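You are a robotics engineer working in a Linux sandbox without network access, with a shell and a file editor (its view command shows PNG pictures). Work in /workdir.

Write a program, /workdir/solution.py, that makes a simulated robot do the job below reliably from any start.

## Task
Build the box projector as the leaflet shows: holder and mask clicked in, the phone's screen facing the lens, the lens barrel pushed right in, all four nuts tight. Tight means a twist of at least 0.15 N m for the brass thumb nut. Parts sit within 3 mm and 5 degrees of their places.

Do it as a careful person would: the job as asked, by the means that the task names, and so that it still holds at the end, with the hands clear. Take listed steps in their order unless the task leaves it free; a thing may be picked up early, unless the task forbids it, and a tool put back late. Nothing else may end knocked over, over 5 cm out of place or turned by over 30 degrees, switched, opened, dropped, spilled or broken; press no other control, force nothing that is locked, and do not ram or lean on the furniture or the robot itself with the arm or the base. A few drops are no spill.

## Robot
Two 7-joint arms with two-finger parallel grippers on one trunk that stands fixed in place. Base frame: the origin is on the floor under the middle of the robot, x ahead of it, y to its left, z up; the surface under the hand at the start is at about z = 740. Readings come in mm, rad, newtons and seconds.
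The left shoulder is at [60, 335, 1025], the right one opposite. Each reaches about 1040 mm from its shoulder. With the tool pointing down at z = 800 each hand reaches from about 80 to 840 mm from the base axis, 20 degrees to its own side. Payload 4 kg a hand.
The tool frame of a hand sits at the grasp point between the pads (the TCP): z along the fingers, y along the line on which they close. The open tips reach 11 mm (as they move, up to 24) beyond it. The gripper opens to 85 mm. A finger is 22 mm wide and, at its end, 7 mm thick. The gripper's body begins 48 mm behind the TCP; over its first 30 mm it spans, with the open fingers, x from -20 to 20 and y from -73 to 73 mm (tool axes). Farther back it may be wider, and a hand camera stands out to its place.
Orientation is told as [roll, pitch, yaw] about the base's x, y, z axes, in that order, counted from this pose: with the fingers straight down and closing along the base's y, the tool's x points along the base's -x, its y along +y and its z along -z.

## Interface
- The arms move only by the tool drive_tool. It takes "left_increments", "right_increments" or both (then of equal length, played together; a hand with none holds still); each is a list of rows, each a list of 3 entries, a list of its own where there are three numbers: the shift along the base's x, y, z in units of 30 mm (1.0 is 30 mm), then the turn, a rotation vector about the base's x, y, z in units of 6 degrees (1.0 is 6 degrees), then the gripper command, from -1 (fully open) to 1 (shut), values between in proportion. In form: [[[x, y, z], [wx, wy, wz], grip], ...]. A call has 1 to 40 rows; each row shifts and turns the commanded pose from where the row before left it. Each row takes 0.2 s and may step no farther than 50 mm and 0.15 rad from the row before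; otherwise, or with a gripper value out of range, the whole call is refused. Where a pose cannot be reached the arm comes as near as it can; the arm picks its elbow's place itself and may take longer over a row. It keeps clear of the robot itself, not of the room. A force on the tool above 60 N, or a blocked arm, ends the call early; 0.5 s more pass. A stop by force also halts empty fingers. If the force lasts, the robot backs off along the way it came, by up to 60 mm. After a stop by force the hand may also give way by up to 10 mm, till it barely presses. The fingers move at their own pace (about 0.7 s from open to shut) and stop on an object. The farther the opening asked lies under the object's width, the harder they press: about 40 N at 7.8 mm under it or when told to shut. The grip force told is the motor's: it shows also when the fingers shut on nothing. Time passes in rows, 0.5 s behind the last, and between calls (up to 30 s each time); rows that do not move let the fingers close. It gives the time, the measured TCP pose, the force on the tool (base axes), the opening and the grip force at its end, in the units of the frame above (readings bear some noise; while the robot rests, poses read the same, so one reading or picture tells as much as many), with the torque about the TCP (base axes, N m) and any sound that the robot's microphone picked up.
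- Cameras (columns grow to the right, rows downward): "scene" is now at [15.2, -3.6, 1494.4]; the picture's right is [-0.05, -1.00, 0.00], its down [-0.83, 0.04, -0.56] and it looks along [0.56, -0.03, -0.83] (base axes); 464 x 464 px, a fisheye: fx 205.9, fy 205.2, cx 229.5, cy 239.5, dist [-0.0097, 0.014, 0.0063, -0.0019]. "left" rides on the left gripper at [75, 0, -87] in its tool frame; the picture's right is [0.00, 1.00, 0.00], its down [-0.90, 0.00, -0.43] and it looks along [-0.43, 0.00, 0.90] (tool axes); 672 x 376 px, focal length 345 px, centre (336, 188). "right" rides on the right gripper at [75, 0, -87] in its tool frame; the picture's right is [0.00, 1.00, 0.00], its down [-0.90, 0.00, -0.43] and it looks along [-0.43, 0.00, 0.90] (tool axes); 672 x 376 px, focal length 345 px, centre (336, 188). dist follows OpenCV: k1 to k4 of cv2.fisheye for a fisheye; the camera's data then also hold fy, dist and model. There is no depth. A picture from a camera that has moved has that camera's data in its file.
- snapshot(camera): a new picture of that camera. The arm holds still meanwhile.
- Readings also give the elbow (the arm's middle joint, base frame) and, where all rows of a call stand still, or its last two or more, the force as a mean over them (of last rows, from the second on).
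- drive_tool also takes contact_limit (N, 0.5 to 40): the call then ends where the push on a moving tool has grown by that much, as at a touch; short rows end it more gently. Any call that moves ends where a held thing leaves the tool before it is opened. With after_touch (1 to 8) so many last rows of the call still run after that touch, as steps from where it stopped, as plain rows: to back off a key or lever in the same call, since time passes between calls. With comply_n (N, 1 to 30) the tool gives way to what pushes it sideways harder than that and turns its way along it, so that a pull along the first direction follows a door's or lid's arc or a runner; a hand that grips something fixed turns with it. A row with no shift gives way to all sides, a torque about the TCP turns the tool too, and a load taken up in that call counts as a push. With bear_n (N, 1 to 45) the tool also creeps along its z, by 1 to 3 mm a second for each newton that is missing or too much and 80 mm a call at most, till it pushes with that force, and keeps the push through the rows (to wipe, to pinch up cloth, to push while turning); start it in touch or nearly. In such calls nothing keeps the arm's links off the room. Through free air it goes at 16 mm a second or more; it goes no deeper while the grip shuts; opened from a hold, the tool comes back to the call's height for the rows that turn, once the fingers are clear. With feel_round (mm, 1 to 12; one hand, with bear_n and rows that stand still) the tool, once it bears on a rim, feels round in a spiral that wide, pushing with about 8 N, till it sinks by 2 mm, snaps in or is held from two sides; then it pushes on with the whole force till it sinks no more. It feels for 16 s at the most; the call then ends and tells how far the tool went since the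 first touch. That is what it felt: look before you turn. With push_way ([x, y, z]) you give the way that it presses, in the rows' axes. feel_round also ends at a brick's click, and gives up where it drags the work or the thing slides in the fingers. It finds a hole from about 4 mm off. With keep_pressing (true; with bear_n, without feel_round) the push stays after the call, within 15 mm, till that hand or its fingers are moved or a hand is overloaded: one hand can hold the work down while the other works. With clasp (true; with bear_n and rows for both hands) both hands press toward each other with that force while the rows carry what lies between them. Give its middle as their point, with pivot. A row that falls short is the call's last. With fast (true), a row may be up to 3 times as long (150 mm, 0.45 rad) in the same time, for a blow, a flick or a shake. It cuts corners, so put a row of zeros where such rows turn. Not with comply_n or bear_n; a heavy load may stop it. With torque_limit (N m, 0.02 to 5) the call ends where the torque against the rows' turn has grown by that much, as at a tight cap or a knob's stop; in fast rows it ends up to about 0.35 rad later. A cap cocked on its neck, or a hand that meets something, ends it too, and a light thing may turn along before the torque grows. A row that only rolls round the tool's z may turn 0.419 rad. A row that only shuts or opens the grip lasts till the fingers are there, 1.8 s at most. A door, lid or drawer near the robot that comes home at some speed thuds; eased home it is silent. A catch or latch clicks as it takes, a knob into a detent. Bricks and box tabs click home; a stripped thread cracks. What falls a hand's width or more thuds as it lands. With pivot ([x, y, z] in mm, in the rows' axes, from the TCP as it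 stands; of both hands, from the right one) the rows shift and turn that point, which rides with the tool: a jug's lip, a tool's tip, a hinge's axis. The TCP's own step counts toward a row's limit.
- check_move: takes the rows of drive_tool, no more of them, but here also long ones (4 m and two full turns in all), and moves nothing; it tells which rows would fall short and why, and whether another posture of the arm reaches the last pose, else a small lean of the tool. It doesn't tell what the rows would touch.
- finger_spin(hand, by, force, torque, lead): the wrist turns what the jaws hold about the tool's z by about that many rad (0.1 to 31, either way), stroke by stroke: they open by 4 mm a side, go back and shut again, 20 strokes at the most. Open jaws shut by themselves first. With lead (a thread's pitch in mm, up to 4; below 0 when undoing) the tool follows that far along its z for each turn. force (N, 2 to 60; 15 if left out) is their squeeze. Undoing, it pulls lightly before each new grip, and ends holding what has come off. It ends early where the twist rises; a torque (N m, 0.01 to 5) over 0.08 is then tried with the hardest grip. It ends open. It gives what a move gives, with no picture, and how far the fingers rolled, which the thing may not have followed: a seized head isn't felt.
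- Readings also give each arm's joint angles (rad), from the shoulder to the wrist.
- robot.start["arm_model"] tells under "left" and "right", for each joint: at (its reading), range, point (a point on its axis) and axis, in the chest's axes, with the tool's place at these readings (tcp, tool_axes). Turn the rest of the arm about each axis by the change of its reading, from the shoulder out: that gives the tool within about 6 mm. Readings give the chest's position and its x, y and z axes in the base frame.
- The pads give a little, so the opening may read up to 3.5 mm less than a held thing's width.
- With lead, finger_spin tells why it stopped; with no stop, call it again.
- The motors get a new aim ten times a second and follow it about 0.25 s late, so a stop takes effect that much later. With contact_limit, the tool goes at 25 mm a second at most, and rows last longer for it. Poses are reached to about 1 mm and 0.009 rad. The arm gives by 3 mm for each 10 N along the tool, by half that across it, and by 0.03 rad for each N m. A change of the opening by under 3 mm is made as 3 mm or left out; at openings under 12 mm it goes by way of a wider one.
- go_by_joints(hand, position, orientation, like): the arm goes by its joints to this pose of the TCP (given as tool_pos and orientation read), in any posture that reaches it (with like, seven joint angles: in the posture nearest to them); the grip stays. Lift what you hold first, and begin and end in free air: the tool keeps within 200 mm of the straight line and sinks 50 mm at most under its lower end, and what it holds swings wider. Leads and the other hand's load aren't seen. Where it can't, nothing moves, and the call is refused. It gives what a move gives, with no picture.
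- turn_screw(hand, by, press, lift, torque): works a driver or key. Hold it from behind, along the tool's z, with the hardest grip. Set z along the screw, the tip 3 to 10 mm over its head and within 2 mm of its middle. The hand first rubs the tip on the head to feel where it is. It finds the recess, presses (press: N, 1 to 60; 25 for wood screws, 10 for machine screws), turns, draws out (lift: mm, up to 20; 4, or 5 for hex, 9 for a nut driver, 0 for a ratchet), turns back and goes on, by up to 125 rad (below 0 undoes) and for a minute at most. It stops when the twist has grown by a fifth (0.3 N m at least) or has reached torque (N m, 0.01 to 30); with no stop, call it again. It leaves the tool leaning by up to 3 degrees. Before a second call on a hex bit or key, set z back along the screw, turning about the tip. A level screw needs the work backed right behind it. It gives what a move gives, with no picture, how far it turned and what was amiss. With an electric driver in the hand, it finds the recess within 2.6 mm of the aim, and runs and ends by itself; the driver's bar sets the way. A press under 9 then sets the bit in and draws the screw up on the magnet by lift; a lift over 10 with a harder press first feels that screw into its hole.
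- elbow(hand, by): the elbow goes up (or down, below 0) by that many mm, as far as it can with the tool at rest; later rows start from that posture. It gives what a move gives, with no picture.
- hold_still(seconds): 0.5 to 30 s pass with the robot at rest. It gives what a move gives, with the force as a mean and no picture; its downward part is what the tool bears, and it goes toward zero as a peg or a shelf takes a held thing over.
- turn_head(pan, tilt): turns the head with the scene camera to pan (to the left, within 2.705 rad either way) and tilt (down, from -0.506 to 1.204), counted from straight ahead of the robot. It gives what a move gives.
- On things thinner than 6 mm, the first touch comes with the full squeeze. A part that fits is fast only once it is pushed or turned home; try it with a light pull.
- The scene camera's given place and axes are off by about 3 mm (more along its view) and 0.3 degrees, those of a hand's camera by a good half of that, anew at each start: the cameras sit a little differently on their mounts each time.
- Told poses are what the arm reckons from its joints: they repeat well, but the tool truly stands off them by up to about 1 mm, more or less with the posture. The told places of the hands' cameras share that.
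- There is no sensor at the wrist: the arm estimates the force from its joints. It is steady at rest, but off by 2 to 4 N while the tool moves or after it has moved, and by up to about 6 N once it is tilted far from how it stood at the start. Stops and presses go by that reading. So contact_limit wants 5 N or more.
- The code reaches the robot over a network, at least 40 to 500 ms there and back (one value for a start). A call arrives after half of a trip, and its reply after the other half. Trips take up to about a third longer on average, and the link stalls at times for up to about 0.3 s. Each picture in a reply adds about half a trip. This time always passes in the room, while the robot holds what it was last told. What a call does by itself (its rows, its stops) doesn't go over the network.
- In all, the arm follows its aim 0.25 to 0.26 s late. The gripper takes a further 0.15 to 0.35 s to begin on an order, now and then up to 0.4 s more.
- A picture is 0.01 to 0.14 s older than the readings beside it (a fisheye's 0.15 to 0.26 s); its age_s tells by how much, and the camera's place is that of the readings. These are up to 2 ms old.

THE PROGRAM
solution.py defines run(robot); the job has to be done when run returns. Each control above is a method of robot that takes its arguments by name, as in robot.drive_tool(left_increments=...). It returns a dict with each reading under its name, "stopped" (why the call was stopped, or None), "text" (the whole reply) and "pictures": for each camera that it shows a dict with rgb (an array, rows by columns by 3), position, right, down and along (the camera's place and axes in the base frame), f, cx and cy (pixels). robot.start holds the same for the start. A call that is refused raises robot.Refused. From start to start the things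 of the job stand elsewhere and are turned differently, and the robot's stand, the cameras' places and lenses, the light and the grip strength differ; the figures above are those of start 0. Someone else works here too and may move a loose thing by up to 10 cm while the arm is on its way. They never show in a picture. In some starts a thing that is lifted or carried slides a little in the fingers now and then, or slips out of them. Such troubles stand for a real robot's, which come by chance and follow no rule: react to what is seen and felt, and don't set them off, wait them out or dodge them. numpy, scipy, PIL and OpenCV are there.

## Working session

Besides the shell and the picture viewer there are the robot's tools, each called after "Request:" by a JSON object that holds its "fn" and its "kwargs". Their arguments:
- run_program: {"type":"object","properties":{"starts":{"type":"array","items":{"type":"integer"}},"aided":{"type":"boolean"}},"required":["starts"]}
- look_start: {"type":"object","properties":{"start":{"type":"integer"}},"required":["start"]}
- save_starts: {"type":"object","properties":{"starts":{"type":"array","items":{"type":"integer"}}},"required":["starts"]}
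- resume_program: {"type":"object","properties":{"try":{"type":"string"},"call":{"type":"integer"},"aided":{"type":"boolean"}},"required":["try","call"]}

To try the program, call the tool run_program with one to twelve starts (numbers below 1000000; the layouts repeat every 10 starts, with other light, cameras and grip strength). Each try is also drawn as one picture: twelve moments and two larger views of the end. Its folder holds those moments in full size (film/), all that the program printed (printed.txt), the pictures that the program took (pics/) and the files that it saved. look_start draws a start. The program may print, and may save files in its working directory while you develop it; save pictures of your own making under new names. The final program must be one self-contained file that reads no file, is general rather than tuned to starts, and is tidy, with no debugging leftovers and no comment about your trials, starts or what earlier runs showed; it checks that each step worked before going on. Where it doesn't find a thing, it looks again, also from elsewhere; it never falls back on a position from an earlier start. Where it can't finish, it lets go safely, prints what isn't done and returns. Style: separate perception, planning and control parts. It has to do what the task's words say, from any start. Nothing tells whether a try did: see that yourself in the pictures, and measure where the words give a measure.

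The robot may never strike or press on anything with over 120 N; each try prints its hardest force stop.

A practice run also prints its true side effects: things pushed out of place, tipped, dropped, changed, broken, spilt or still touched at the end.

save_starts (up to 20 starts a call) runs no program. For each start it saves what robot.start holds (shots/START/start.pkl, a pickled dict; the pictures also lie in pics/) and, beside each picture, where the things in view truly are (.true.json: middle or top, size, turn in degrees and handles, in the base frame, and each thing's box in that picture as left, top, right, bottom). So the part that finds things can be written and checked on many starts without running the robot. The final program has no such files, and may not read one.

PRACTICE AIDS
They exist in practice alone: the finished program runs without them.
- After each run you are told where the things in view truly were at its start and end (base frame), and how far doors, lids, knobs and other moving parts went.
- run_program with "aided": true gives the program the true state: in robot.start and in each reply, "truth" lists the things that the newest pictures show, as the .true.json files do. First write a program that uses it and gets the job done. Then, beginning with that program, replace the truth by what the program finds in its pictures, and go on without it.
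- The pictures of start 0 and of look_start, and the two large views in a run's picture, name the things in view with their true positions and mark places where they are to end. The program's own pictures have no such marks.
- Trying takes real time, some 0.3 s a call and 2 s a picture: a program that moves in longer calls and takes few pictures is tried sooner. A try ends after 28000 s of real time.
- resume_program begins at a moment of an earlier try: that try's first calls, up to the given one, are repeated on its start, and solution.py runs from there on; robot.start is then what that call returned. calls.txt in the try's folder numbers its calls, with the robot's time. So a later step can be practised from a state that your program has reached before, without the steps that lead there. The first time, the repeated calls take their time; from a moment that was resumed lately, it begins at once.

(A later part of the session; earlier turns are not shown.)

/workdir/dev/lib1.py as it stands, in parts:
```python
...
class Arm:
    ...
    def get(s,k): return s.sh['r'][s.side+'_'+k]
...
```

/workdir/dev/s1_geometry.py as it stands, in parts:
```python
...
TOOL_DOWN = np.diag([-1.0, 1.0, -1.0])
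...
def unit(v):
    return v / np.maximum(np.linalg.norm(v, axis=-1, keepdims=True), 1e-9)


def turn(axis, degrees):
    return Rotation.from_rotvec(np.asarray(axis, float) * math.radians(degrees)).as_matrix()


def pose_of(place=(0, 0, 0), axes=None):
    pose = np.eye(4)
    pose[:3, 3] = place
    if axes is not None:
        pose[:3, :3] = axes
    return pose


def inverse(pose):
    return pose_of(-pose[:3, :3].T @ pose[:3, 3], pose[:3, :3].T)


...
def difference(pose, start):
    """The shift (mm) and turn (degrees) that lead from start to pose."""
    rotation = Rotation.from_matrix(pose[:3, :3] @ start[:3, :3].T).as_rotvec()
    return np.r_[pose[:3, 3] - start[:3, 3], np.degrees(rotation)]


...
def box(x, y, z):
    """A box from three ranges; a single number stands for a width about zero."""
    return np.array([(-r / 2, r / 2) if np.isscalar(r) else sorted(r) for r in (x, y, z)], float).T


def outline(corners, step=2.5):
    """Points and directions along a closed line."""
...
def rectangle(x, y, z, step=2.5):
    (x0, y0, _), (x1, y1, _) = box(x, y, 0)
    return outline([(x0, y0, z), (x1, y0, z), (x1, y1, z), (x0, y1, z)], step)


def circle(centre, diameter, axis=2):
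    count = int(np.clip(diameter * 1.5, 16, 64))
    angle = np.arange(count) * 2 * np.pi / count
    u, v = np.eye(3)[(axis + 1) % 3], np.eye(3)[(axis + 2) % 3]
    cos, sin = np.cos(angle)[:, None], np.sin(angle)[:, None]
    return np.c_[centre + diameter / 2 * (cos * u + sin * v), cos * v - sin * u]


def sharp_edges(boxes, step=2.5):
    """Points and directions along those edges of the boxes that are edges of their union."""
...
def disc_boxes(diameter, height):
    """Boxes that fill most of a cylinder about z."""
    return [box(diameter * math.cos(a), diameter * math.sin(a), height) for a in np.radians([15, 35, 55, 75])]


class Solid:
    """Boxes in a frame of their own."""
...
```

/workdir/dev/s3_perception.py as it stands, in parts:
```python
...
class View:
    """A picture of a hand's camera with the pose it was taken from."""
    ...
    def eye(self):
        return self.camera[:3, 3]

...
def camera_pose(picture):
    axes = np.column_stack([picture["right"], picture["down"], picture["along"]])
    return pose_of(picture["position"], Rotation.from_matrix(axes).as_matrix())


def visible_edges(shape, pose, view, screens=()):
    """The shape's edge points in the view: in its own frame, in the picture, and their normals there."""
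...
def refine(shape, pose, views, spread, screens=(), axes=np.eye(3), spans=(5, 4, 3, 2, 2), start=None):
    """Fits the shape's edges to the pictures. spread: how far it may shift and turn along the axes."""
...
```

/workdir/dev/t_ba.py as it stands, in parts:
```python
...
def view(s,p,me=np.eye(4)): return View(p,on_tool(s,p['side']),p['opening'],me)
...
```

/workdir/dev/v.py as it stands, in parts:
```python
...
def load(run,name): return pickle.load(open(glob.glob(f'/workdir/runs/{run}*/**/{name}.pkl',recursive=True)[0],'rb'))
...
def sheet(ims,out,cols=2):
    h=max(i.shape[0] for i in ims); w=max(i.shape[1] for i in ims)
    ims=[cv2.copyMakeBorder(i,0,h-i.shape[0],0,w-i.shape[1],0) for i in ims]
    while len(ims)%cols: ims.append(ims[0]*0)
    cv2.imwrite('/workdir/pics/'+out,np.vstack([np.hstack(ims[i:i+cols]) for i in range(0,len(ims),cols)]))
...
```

View /workdir/pics/a.png

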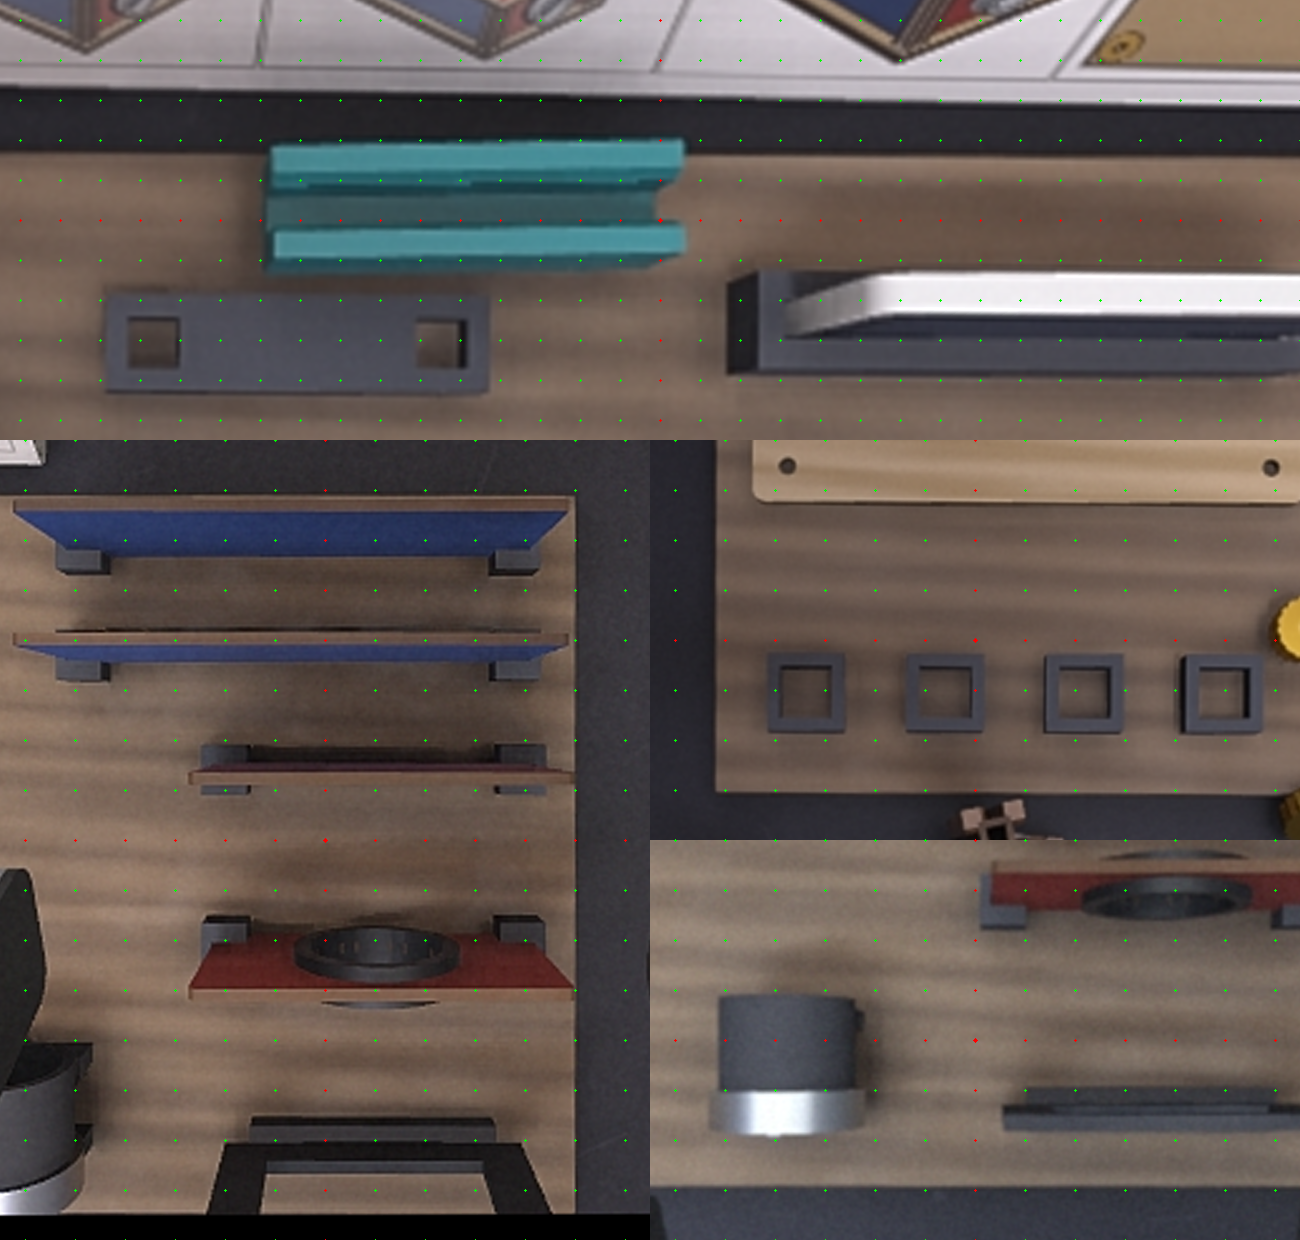

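```bash
cd /workdir/dev && cat > s2_kit.py <<'EOF'


# ======================================================================================
# The kit: its parts, and their places in the frame of the base plate
# (origin in the middle of its top, x along the arrow, z up)
# ======================================================================================

class Shape:
    """Boxes for bulk, and edges to look for: point, direction, which side is brighter (0: either)."""

    def __init__(self, boxes, edges=None, drums=()):
        self.boxes = np.array(boxes)
        self.edges = edges if edges is not None else lit(sharp_edges(boxes))
        self.drums = drums

    def edges_from(self, eye):
        """The fixed edges and the flanks of the drums (axis, diameter, from, to) as the eye sees them."""
        edges = [self.edges]
        for axis, diameter, start, end in self.drums:
            along = np.eye(3)[axis]
            toward = eye - along * eye[axis]
            cos = diameter / 2 / max(np.linalg.norm(toward), 1e-6)
            for side in (-1, 1) if cos < 0.9 else ():
                foot = diameter / 2 * (cos * unit(toward) + side * math.sqrt(1 - cos ** 2) * np.cross(along, unit(toward)))
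                edges.append(np.array([[*(foot + s * along), *along, 0] for s in np.arange(start + 1, end, 2.0)]))
        return np.vstack(edges)


def lit(edges, inside=0):
    return np.c_[edges, np.full(len(edges), inside)]


def around(centre, width):
    return centre - width / 2, centre + width / 2


SIGNS = list(itertools.product((-1, 1), repeat=2))
RODS = [(98.0 * a, 70.0 * b) for a, b in SIGNS]
ROD_TOP, BOARD_TOP, TABLE_TOP = 87.0, -12.0, -21.0
ARROW = [(40, -4), (62, -4), (62, -11), (78, 0), (62, 11), (62, 4), (40, 4)]
BOARD = box(900, (-100, 200), (TABLE_TOP, BOARD_TOP))
HALF_TURNS = [np.eye(3), turn(X, 180), turn(Y, 180), turn(Z, 180)]
END_FOR_END = [np.eye(3), turn(Z, 180)]


def base_shape():
    holes = [rectangle(around(x, 20.8), around(y, 20.8), 0) for x, y in RODS]
    holes += [rectangle(around(-62, 12), around(y, 12), 0, 2) for y in (-36, 36)]
    holes += [rectangle(around(12, 5.3), 56, 0), outline([(x, y, 0) for x, y in ARROW])]
    rods = [box(around(x, 6), around(y, 6), (0, ROD_TOP)) for x, y in RODS]
    edges = np.vstack([lit(rectangle(228, 172, 0, 4), 1), lit(np.vstack(holes), -1)])
    return Shape([box(228, 172, (BOARD_TOP, 0)), *rods], edges)


def holder_shape():
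    boxes = [box(26, 96, (-7.5, -1.5))]
    for side in (-1, 1):
        boxes += [box((side * 7.1, side * 13), 96, (-1.5, 15.5)), box(11.6, around(36 * side, 11.6), (-15.5, -7.5))]
    return Shape(boxes)


def mask_shape():
    boxes = [box(5, 120, (-32, -18)), box(5, 120, (28, 40)), box(5, 55.6, (-40, -32))]
    return Shape(boxes + [box(5, (side * 41, side * 60), (-18, 28)) for side in (-1, 1)])


def post_shape():
    corners = [box((a * 3.8, a * 10), (b * 3.8, b * 10), 80) for a, b in SIGNS]
    edges = sharp_edges([*corners, box(11, 11, 80)], 2.0)
    flared = (np.abs(edges[:, 2]) < 39) & (np.abs(edges[:, :2]).min(1) < 9)
    bore = [rectangle(6.8, 6.8, z, 2.0) for z in (-40, 40)]
    return Shape([box(20, 11, 80), box(11, 20, 80), *corners][2:] + [box(11, 11, 80), box(20, 20, 72)],
                 lit(np.vstack([edges[~flared], *bore])))


def panel_shape(length, ring=False):
    edges = sharp_edges([box(4, length, 76)], 3.0)
    edges = edges[(np.abs(edges[:, 1]) < length / 2 - 3) | (np.abs(edges[:, 2]) < 35)]
    if not ring:
        return Shape([box(4, length, 76)], lit(edges))
    rims = [circle((x, 0, 0), 61, 0) for x in (-7, 7)]
    ring_boxes = [b[:, ::-1] for b in disc_boxes(61, 14)]
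    return Shape([box(4, length, 76), *ring_boxes], lit(np.vstack([edges, *rims])))


def barrel_shape():
    boxes = [b[:, ::-1] for b in disc_boxes(50, (-24, 10)) + disc_boxes(57, (10, 24))]
    rims = [circle((-24, 0, 0), 50, 0), circle((10, 0, 0), 57, 0), circle((24, 0, 0), 57, 0)]
    return Shape(boxes, lit(np.vstack(rims)), [(0, 50, -24, 10), (0, 57, 10, 24)])


def lid_shape():
    rim = rectangle(224, 168, -8, 4)
    rim = rim[(np.abs(rim[:, 0]) < 106) | (np.abs(rim[:, 1]) < 78)]
    holes = [circle((x, y, -8), 7.5) for x, y in RODS]
    handle = box(60, 18, (-8, 12))
    return Shape([box(224, 168, (-12, -8)), handle],
                 np.vstack([lit(rim, 1), lit(np.vstack(holes), -1), lit(sharp_edges([handle], 3.0))]))


def nut_shape():
    rims = [circle((0, 0, z), diameter) for z in (-7, 7) for diameter in (24.3, 6.4)]
    return Shape(disc_boxes(24.3, 14), lit(np.vstack(rims)), [(2, 24.6, -7, 7)])


@dataclass
class Kind:
    """A sort of part. grips: the axis the jaws close along, the width there, and where the pads may sit."""
    name: str
    shape: Shape
    colour: str
    symmetries: list
    grips: list
    count: int = 1
    racks: list = field(default_factory=list)


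def plate_grips(width, sides, height):
    return [(0, width, (0, y, height)) for y in sides]


def in_rack(x, y, z):
    return pose_of((x, y, z), turn(Z, -90))


BASE = base_shape()
HOLDER = Kind("holder", holder_shape(), "teal", END_FOR_END,
              [(0, 26, (0, y, z)) for y in (0, -14, 14) for z in (7, 10)] + [(2, 23, (x, y, 4)) for x in (-4, 4, 0) for y in (0, -10, 10)])
PHONE = Kind("phone", Shape([box(8, 124, 58)]), "white", [np.eye(3)],
             plate_grips(8, (0, -15, 15, -30, 30), 17), racks=[in_rack(105, 155, 17)])
MASK = Kind("mask", mask_shape(), "black", END_FOR_END, plate_grips(5, (0, -15, 15), 32), racks=[in_rack(365, -68, 29)])
POST = Kind("post", post_shape(), "brown", [turn(Z, a) @ flip for a in (0, 90, 180, 270) for flip in HALF_TURNS[:2]],
            [(axis, 20, (0, 0, z)) for axis in (0, 1) for z in (-26, 26, -12, 12, 0)], 4)
BLUE = Kind("blue panel", panel_shape(184), "blue", HALF_TURNS, plate_grips(4, (0, -20, 20, -40, 40), 24), 2,
            [in_rack(335, 132, 26), in_rack(335, 176, 26)])
RED = Kind("plain red panel", panel_shape(128), "red", HALF_TURNS, plate_grips(4, (0, -15, 15), 24), racks=[in_rack(365, 86, 26)])
LENS = Kind("lens panel", panel_shape(128, True), "red", END_FOR_END, plate_grips(14, (0,), 28), racks=[in_rack(365, 15, 26)])
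BARREL = Kind("lens barrel", barrel_shape(), "grey", [np.eye(3)], [(1, 57, (23, 0, 0))], racks=[in_rack(225, -49, 21)])
LID = Kind("lid", lid_shape(), "red", END_FOR_END, [(1, 18, (0, 0, 7))])
NUT = Kind("nut", nut_shape(), "brass", [np.eye(3), turn(X, 180)], [(1, 24.5, (0, 0, 3))], 4)


def fixtures(base):
    """The table, the parts board with its racks, the base plate and the leaflet."""
    racks = [box((-123, -27), around(150, 26), (BOARD_TOP, -3.5)), box(around(365, 100), around(-68, 22), (BOARD_TOP, -3.5)),
             box(around(105, 136), around(155, 25), (BOARD_TOP, 7)), box(around(225, 44), around(-47, 42), (BOARD_TOP, 2))]
    racks += [box(around(-244 - 56 * k, 32), around(-60, 32), (BOARD_TOP, -4)) for k in range(4)]
    for x, y, half in ((335, 132, 87), (335, 176, 87), (365, 86, 59), (365, 15, 59)):
        racks += [box(around(x + side * half, 21), around(y, 21), (BOARD_TOP, 4)) for side in (-1, 1)]
    racks += [box((a * 90, a * 122), (b * 62, b * 94), (BOARD_TOP, -4)) for a, b in SIGNS]
    leaflet = pose_of((-8, 217, -11), turn(X, -29.5))
    return {"table": Solid([box(3000, 3000, (TABLE_TOP - 100, TABLE_TOP)), BOARD], base),
            "racks": Solid(racks, base),
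            "base": Solid(BASE.boxes, base),
            "leaflet": Solid([box(424, (0, 30), (-8, 298))], base @ leaflet)}
EOF
cat > common.py <<'EOF'
import pickle,os
for _f in ['s1_geometry.py','s2_kit.py','s3_perception.py','s4_planning.py','s5_control.py','s6_job.py']:
    if os.path.exists('/workdir/dev/'+_f): exec(compile(open('/workdir/dev/'+_f).read(),_f,'exec'))
from v import load,sheet,rect,bgr
np.set_printoptions(precision=2,suppress=True,linewidth=200)
BASES={0:(560,55),1:(610,155),2:(560,-45),3:(610,105),4:(560,55),5:(610,155),6:(610,5),7:(610,55),8:(610,155),9:(560,5)}
def trueB(s): return pose_of((*BASES[s%10],761),turn(Z,-90))
def on_tool(s,side):
    d=pickle.load(open(f'/workdir/shots/{s}/start.pkl','rb'))
    tool=pose_of(d[side+'_tool_pos'],Rotation.from_euler('xyz',d[side+'_orientation']).as_matrix()@TOOL_DOWN)
    return inverse(tool)@camera_pose(d['pictures'][side])
ME=pickle.load(open('/workdir/dev/me.pkl','rb'))
def vw(s,n,run='007_start%d',side=None):
    p=load(run%s if '%' in run else run,n); side=side or p.get('side','left')
    v=View(p,on_tool(s,side),p.get('opening',85),ME[s,side[0].upper()]); v.truth=p.get('truth'); return v
def draw(shape,pose,view,screens=(),s=2,im=None,col=(0,255,0)):
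    if im is None: im=cv2.resize(view.rgb[...,::-1],None,fx=s,fy=s,interpolation=cv2.INTER_CUBIC)
    e,px,n=visible_edges(shape,pose,view,screens)
    for u in px: cv2.circle(im,(int(round((u[0]+.5)*s-.5)),int(round((u[1]+.5)*s-.5))),0 if s<2 else 1,col,-1)
    return im
def zoom(shape,pose,view,w=440,h=330,screens=()):
    e,px,n=visible_edges(shape,pose,view,screens)
    lo,hi=px.min(0)-8,px.max(0)+8; s=min(w/(hi-lo)[0],h/(hi-lo)[1],6); c=(lo+hi)/2
    M=np.array([[s,0,w/2-s*c[0]],[0,s,h/2-s*c[1]]]); im=cv2.warpAffine(view.rgb[...,::-1].copy(),M,(w,h),flags=cv2.INTER_CUBIC)
    for u in px@M[:,:2].T+M[:,2]: cv2.circle(im,(int(round(u[0])),int(round(u[1]))),1,(0,255,0),-1)
    return im
EOF
python3 -c "
from common import *
B=trueB(0); ims=[]
def t(kind,pose,names,side,run='004'):
    vs=[vw(0,n,run,side) for n in names]
    f=refine(kind.shape,pose,vs,[2,2,1,.3,.3,1]); print(kind.name,difference(f.pose,pose),round(f.quality,2),f.count)
    for v in vs: ims.append(zoom(kind.shape,f.pose,v,330,250))
t(BARREL,B@BARREL.racks[0],['barrel_top','barrel_side','barrel_front'],'right')
t(LENS,B@LENS.racks[0],['lenspanel_front','lenspanel_top'],'right')
t(MASK,B@MASK.racks[0],['mask_front'],'right')
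t(PHONE,B@PHONE.racks[0],['phone_front','phone_top'],'left')
t(LID,pose_of((662,377,761),turn(Z,-90)),['lid_top','lid_front'],'left')
t(HOLDER,pose_of((710,130,765)),['holder_top','holder_side'],'left')
t(POST,pose_of((410,411,780),turn(Z,63)),['post_top','post_front'],'left')
t(NUT,pose_of((480,266,756)),['nut_top','nut_front'],'left')
sheet(ims,'a.png',4)
"
```

```text
lens barrel [ 0.13 -0.48 -2.01  0.   -0.18 -0.03] 0.7 489
lens panel [ 0.16 -0.53 -1.93  0.01 -0.03 -0.  ] 0.85 417
mask [ 0.52 -0.27 -1.54  0.11 -0.53  0.14] 0.8 380
phone [ 2.78 -0.29 -3.4  -0.01 -0.71 -0.14] 0.54 404
lid [ 0.39  1.46  0.06 -0.04 -0.21 -0.03] 0.71 580
holder [ 0.84  1.27  1.46  0.03 -0.14 -0.06] 0.96 483
post [ 1.06  0.08 -0.21  0.1   0.25  0.08] 0.84 300
nut [ 0.78  0.8  -0.01  0.19  0.19 -0.  ] 0.83 155
```

View /workdir/pics/a.png

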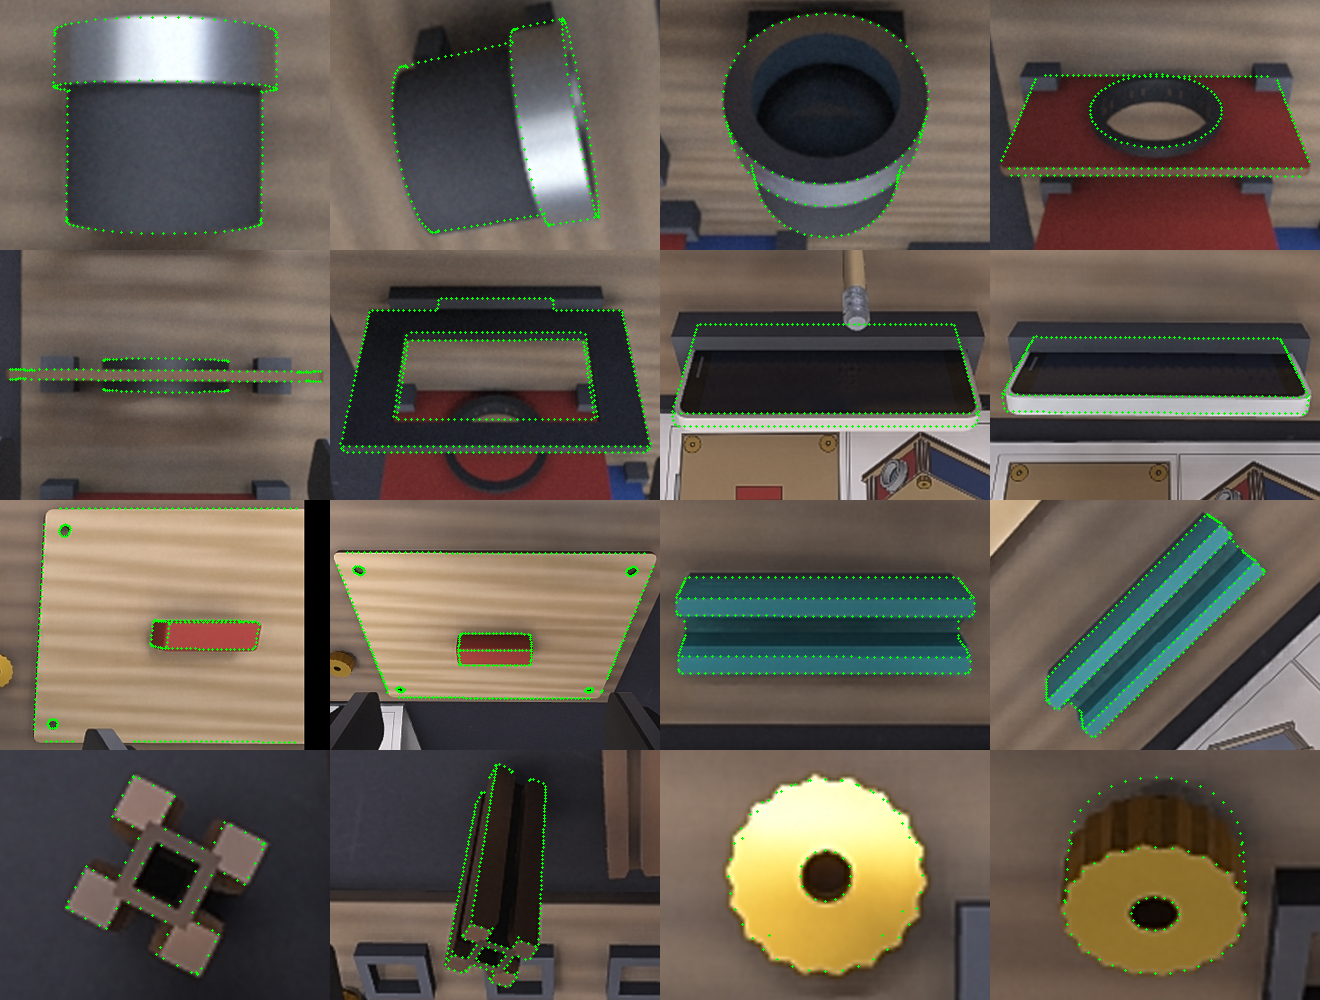

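```bash
cd /workdir; ls; ls dev; cat dev/s1_geometry.py
```

```text
dev
pics
runs
shots
solution.py
start0
common.py
e1.py
e2.py
e3.py
e4.py
e5.py
lib0.py
lib1.py
me.pkl
s1_geometry.py
s2_kit.py
s3_perception.py
t2.py
t_ba.py
t_base.py
v.py
"""Builds the box projector with two arms. Lengths are mm, poses are 4 x 4 matrices."""
import itertools
import math
from dataclasses import dataclass, field

import cv2
import numpy as np
from scipy import ndimage
from scipy.spatial.transform import Rotation

# ======================================================================================
# Geometry
# ======================================================================================

X, Y, Z = np.eye(3)
TOOL_DOWN = np.diag([-1.0, 1.0, -1.0])


class Trouble(Exception):
    """A step did not work."""


def unit(v):
    return v / np.maximum(np.linalg.norm(v, axis=-1, keepdims=True), 1e-9)


def turn(axis, degrees):
    return Rotation.from_rotvec(np.asarray(axis, float) * math.radians(degrees)).as_matrix()


def pose_of(place=(0, 0, 0), axes=None):
    pose = np.eye(4)
    pose[:3, 3] = place
    if axes is not None:
        pose[:3, :3] = axes
    return pose


def inverse(pose):
    return pose_of(-pose[:3, :3].T @ pose[:3, 3], pose[:3, :3].T)


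def apply(pose, points):
    return np.asarray(points, float) @ pose[:3, :3].T + pose[:3, 3]


def shifted(pose, shift):
    return pose_of(pose[:3, 3] + shift, pose[:3, :3])


def turned(pose, rotation, about=None):
    """The pose turned in the room about a point (its own origin if none is given)."""
    about = pose[:3, 3] if about is None else about
    return pose_of(about + rotation @ (pose[:3, 3] - about), rotation @ pose[:3, :3])


def nudged(pose, change, axes=np.eye(3)):
    """The pose after a shift (mm) and a turn (degrees) that are given along the axes."""
    rotation = Rotation.from_rotvec(axes @ np.radians(change[3:])).as_matrix()
    return pose_of(pose[:3, 3] + axes @ change[:3], rotation @ pose[:3, :3])


def difference(pose, start):
    """The shift (mm) and turn (degrees) that lead from start to pose."""
    rotation = Rotation.from_matrix(pose[:3, :3] @ start[:3, :3].T).as_rotvec()
    return np.r_[pose[:3, 3] - start[:3, 3], np.degrees(rotation)]


def apart(a, b):
    change = difference(a, b)
    return np.linalg.norm(change[:3]), np.linalg.norm(change[3:])


def between(start, end, step=10.0, angle=5.0):
    """Poses along the straight way from start (left out) to end."""
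    change = difference(end, start)
    count = max(1, math.ceil(max(np.linalg.norm(change[:3]) / step, np.linalg.norm(change[3:]) / angle)))
    return [nudged(start, change * k / count) for k in range(1, count + 1)]


def tool_axes(yaw, tilt):
    """Fingers down, then tilted about the closing line (camera upward) and turned about z."""
    return turn(Z, yaw) @ turn(Y, tilt) @ TOOL_DOWN


def box(x, y, z):
    """A box from three ranges; a single number stands for a width about zero."""
    return np.array([(-r / 2, r / 2) if np.isscalar(r) else sorted(r) for r in (x, y, z)], float).T


def outline(corners, step=2.5):
    """Points and directions along a closed line."""
    corners = np.asarray(corners, float)
    pieces = []
    for a, b in zip(corners, np.roll(corners, -1, axis=0)):
        count = max(1, round(np.linalg.norm(b - a) / step))
        share = (np.arange(count)[:, None] + 0.5) / count
        pieces.append(np.c_[a + share * (b - a), np.tile(unit(b - a), (count, 1))])
    return np.vstack(pieces)


def rectangle(x, y, z, step=2.5):
    (x0, y0, _), (x1, y1, _) = box(x, y, 0)
    return outline([(x0, y0, z), (x1, y0, z), (x1, y1, z), (x0, y1, z)], step)


def circle(centre, diameter, axis=2):
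    count = int(np.clip(diameter * 1.5, 16, 64))
    angle = np.arange(count) * 2 * np.pi / count
    u, v = np.eye(3)[(axis + 1) % 3], np.eye(3)[(axis + 2) % 3]
    cos, sin = np.cos(angle)[:, None], np.sin(angle)[:, None]
    return np.c_[centre + diameter / 2 * (cos * u + sin * v), cos * v - sin * u]


def sharp_edges(boxes, step=2.5):
    """Points and directions along those edges of the boxes that are edges of their union."""
    boxes = np.array(boxes)
    found = []
    for corners, along in itertools.product(boxes, range(3)):
        u, v = (along + 1) % 3, (along + 2) % 3
        length = corners[1, along] - corners[0, along]
        count = max(1, round(length / step))
        for i, j in itertools.product((0, 1), repeat=2):
            points = np.zeros((count, 3))
            points[:, along] = corners[0, along] + (np.arange(count) + 0.5) * length / count
            points[:, u], points[:, v] = corners[i, u], corners[j, v]
            filled = 0
            for du, dv in itertools.product((-0.05, 0.05), repeat=2):
                probe = (points + du * np.eye(3)[u] + dv * np.eye(3)[v])[:, None]
                filled += ((probe > boxes[:, 0]) & (probe < boxes[:, 1])).all(2).any(1)
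            found.append(np.c_[points, np.tile(np.eye(3)[along], (count, 1))][filled == 1])
    return np.vstack(found)


def skin(boxes, step):
    """Points on the faces of the boxes."""
    points = []
    for low, high in boxes:
        counts = np.ceil((high - low) / step).astype(int) + 1
        index = np.indices(counts).reshape(3, -1).T
        index = index[((index == 0) | (index == counts - 1)).any(1)]
        points.append(low + index / np.maximum(counts - 1, 1) * (high - low))
    return np.vstack(points)


def disc_boxes(diameter, height):
    """Boxes that fill most of a cylinder about z."""
    return [box(diameter * math.cos(a), diameter * math.sin(a), height) for a in np.radians([15, 35, 55, 75])]


class Solid:
    """Boxes in a frame of their own."""

    def __init__(self, boxes, pose):
        self.boxes = np.array(boxes)
        self.pose = pose
        corners = self.boxes.reshape(-1, 3)
        self.middle = apply(pose, (corners.min(0) + corners.max(0)) / 2)
        self.radius = np.linalg.norm(np.ptp(corners, axis=0)) / 2

    def distance(self, points):
        """From each point to the nearest box; below zero inside."""
        local = apply(inverse(self.pose), points)[:, None]
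        beyond = np.maximum(self.boxes[:, 0] - local, local - self.boxes[:, 1])
        return (np.linalg.norm(np.maximum(beyond, 0), axis=2) + np.minimum(beyond.max(2), 0)).min(1)

    def hides(self, points, eye, slack=0.3):
        """Which of the points cannot be seen from the eye."""
        back = inverse(self.pose)
        start = apply(back, points)
        ray = unit(apply(back, eye) - start)
        ray[np.abs(ray) < 1e-6] = 1e-6
        a = (self.boxes[:, 0] + slack - start[:, None]) / ray[:, None]
        b = (self.boxes[:, 1] - slack - start[:, None]) / ray[:, None]
        enter, leave = np.minimum(a, b).max(2), np.maximum(a, b).min(2)
        return ((enter < leave) & (leave > 0) & (enter < np.linalg.norm(eye - points, axis=1)[:, None])).any(1)


# The gripper, in the tool frame.

CAMERA_AT = np.array([75.0, 0.0, -87.0])
CAMERA_ALONG = np.array([-0.43, 0.0, 0.903])
FULL_OPENING = 85.0


def tip_reach(opening):
    """How far the tips stand beyond the TCP; they swing forward as they shut."""
    return math.sqrt(57.5 ** 2 - (opening / 2 - 5.7) ** 2) - 33.0


def finger_boxes(opening):
    tip, half = tip_reach(opening), opening / 2
    boxes = []
    for side in (-1, 1):
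        for width, inner, outer, rear, front in ((22, 0, 7.5, 39, 0), (27, 1, 14, 48, 26), (27, 3, 22, 54, 33),
                                                 (27, 10, 32, 60, 41)):
            boxes.append(box(width, (side * (half + inner), side * (half + outer)), (tip - rear, tip - front)))
        for share in np.linspace(0, 1, 5):
            y, z = 13.2 + share * (half - 5.7), -77.5 + share * (tip + 33)
            boxes.append(box(39, (side * (y - 7), side * (y + 7)), (z - 7, z + 7)))
    return boxes


def hand_boxes(opening):
    knuckles = max(opening / 2 + 31, 62)
    return finger_boxes(opening) + [
        box(28, 2 * knuckles, (-92, tip_reach(opening) - 58)), box(44, 90, (-80, -62)),
        box(76, 60, (-150, -80)), box(60, 86, (-150, -80)), box(92, 70, (-340, -150)), box(70, 92, (-340, -150)),
        box((64, 100), 48, (-116, -80)), box((30, 70), 12, (-125, -100)), box((30, 74), 100, (-195, -148))]
```

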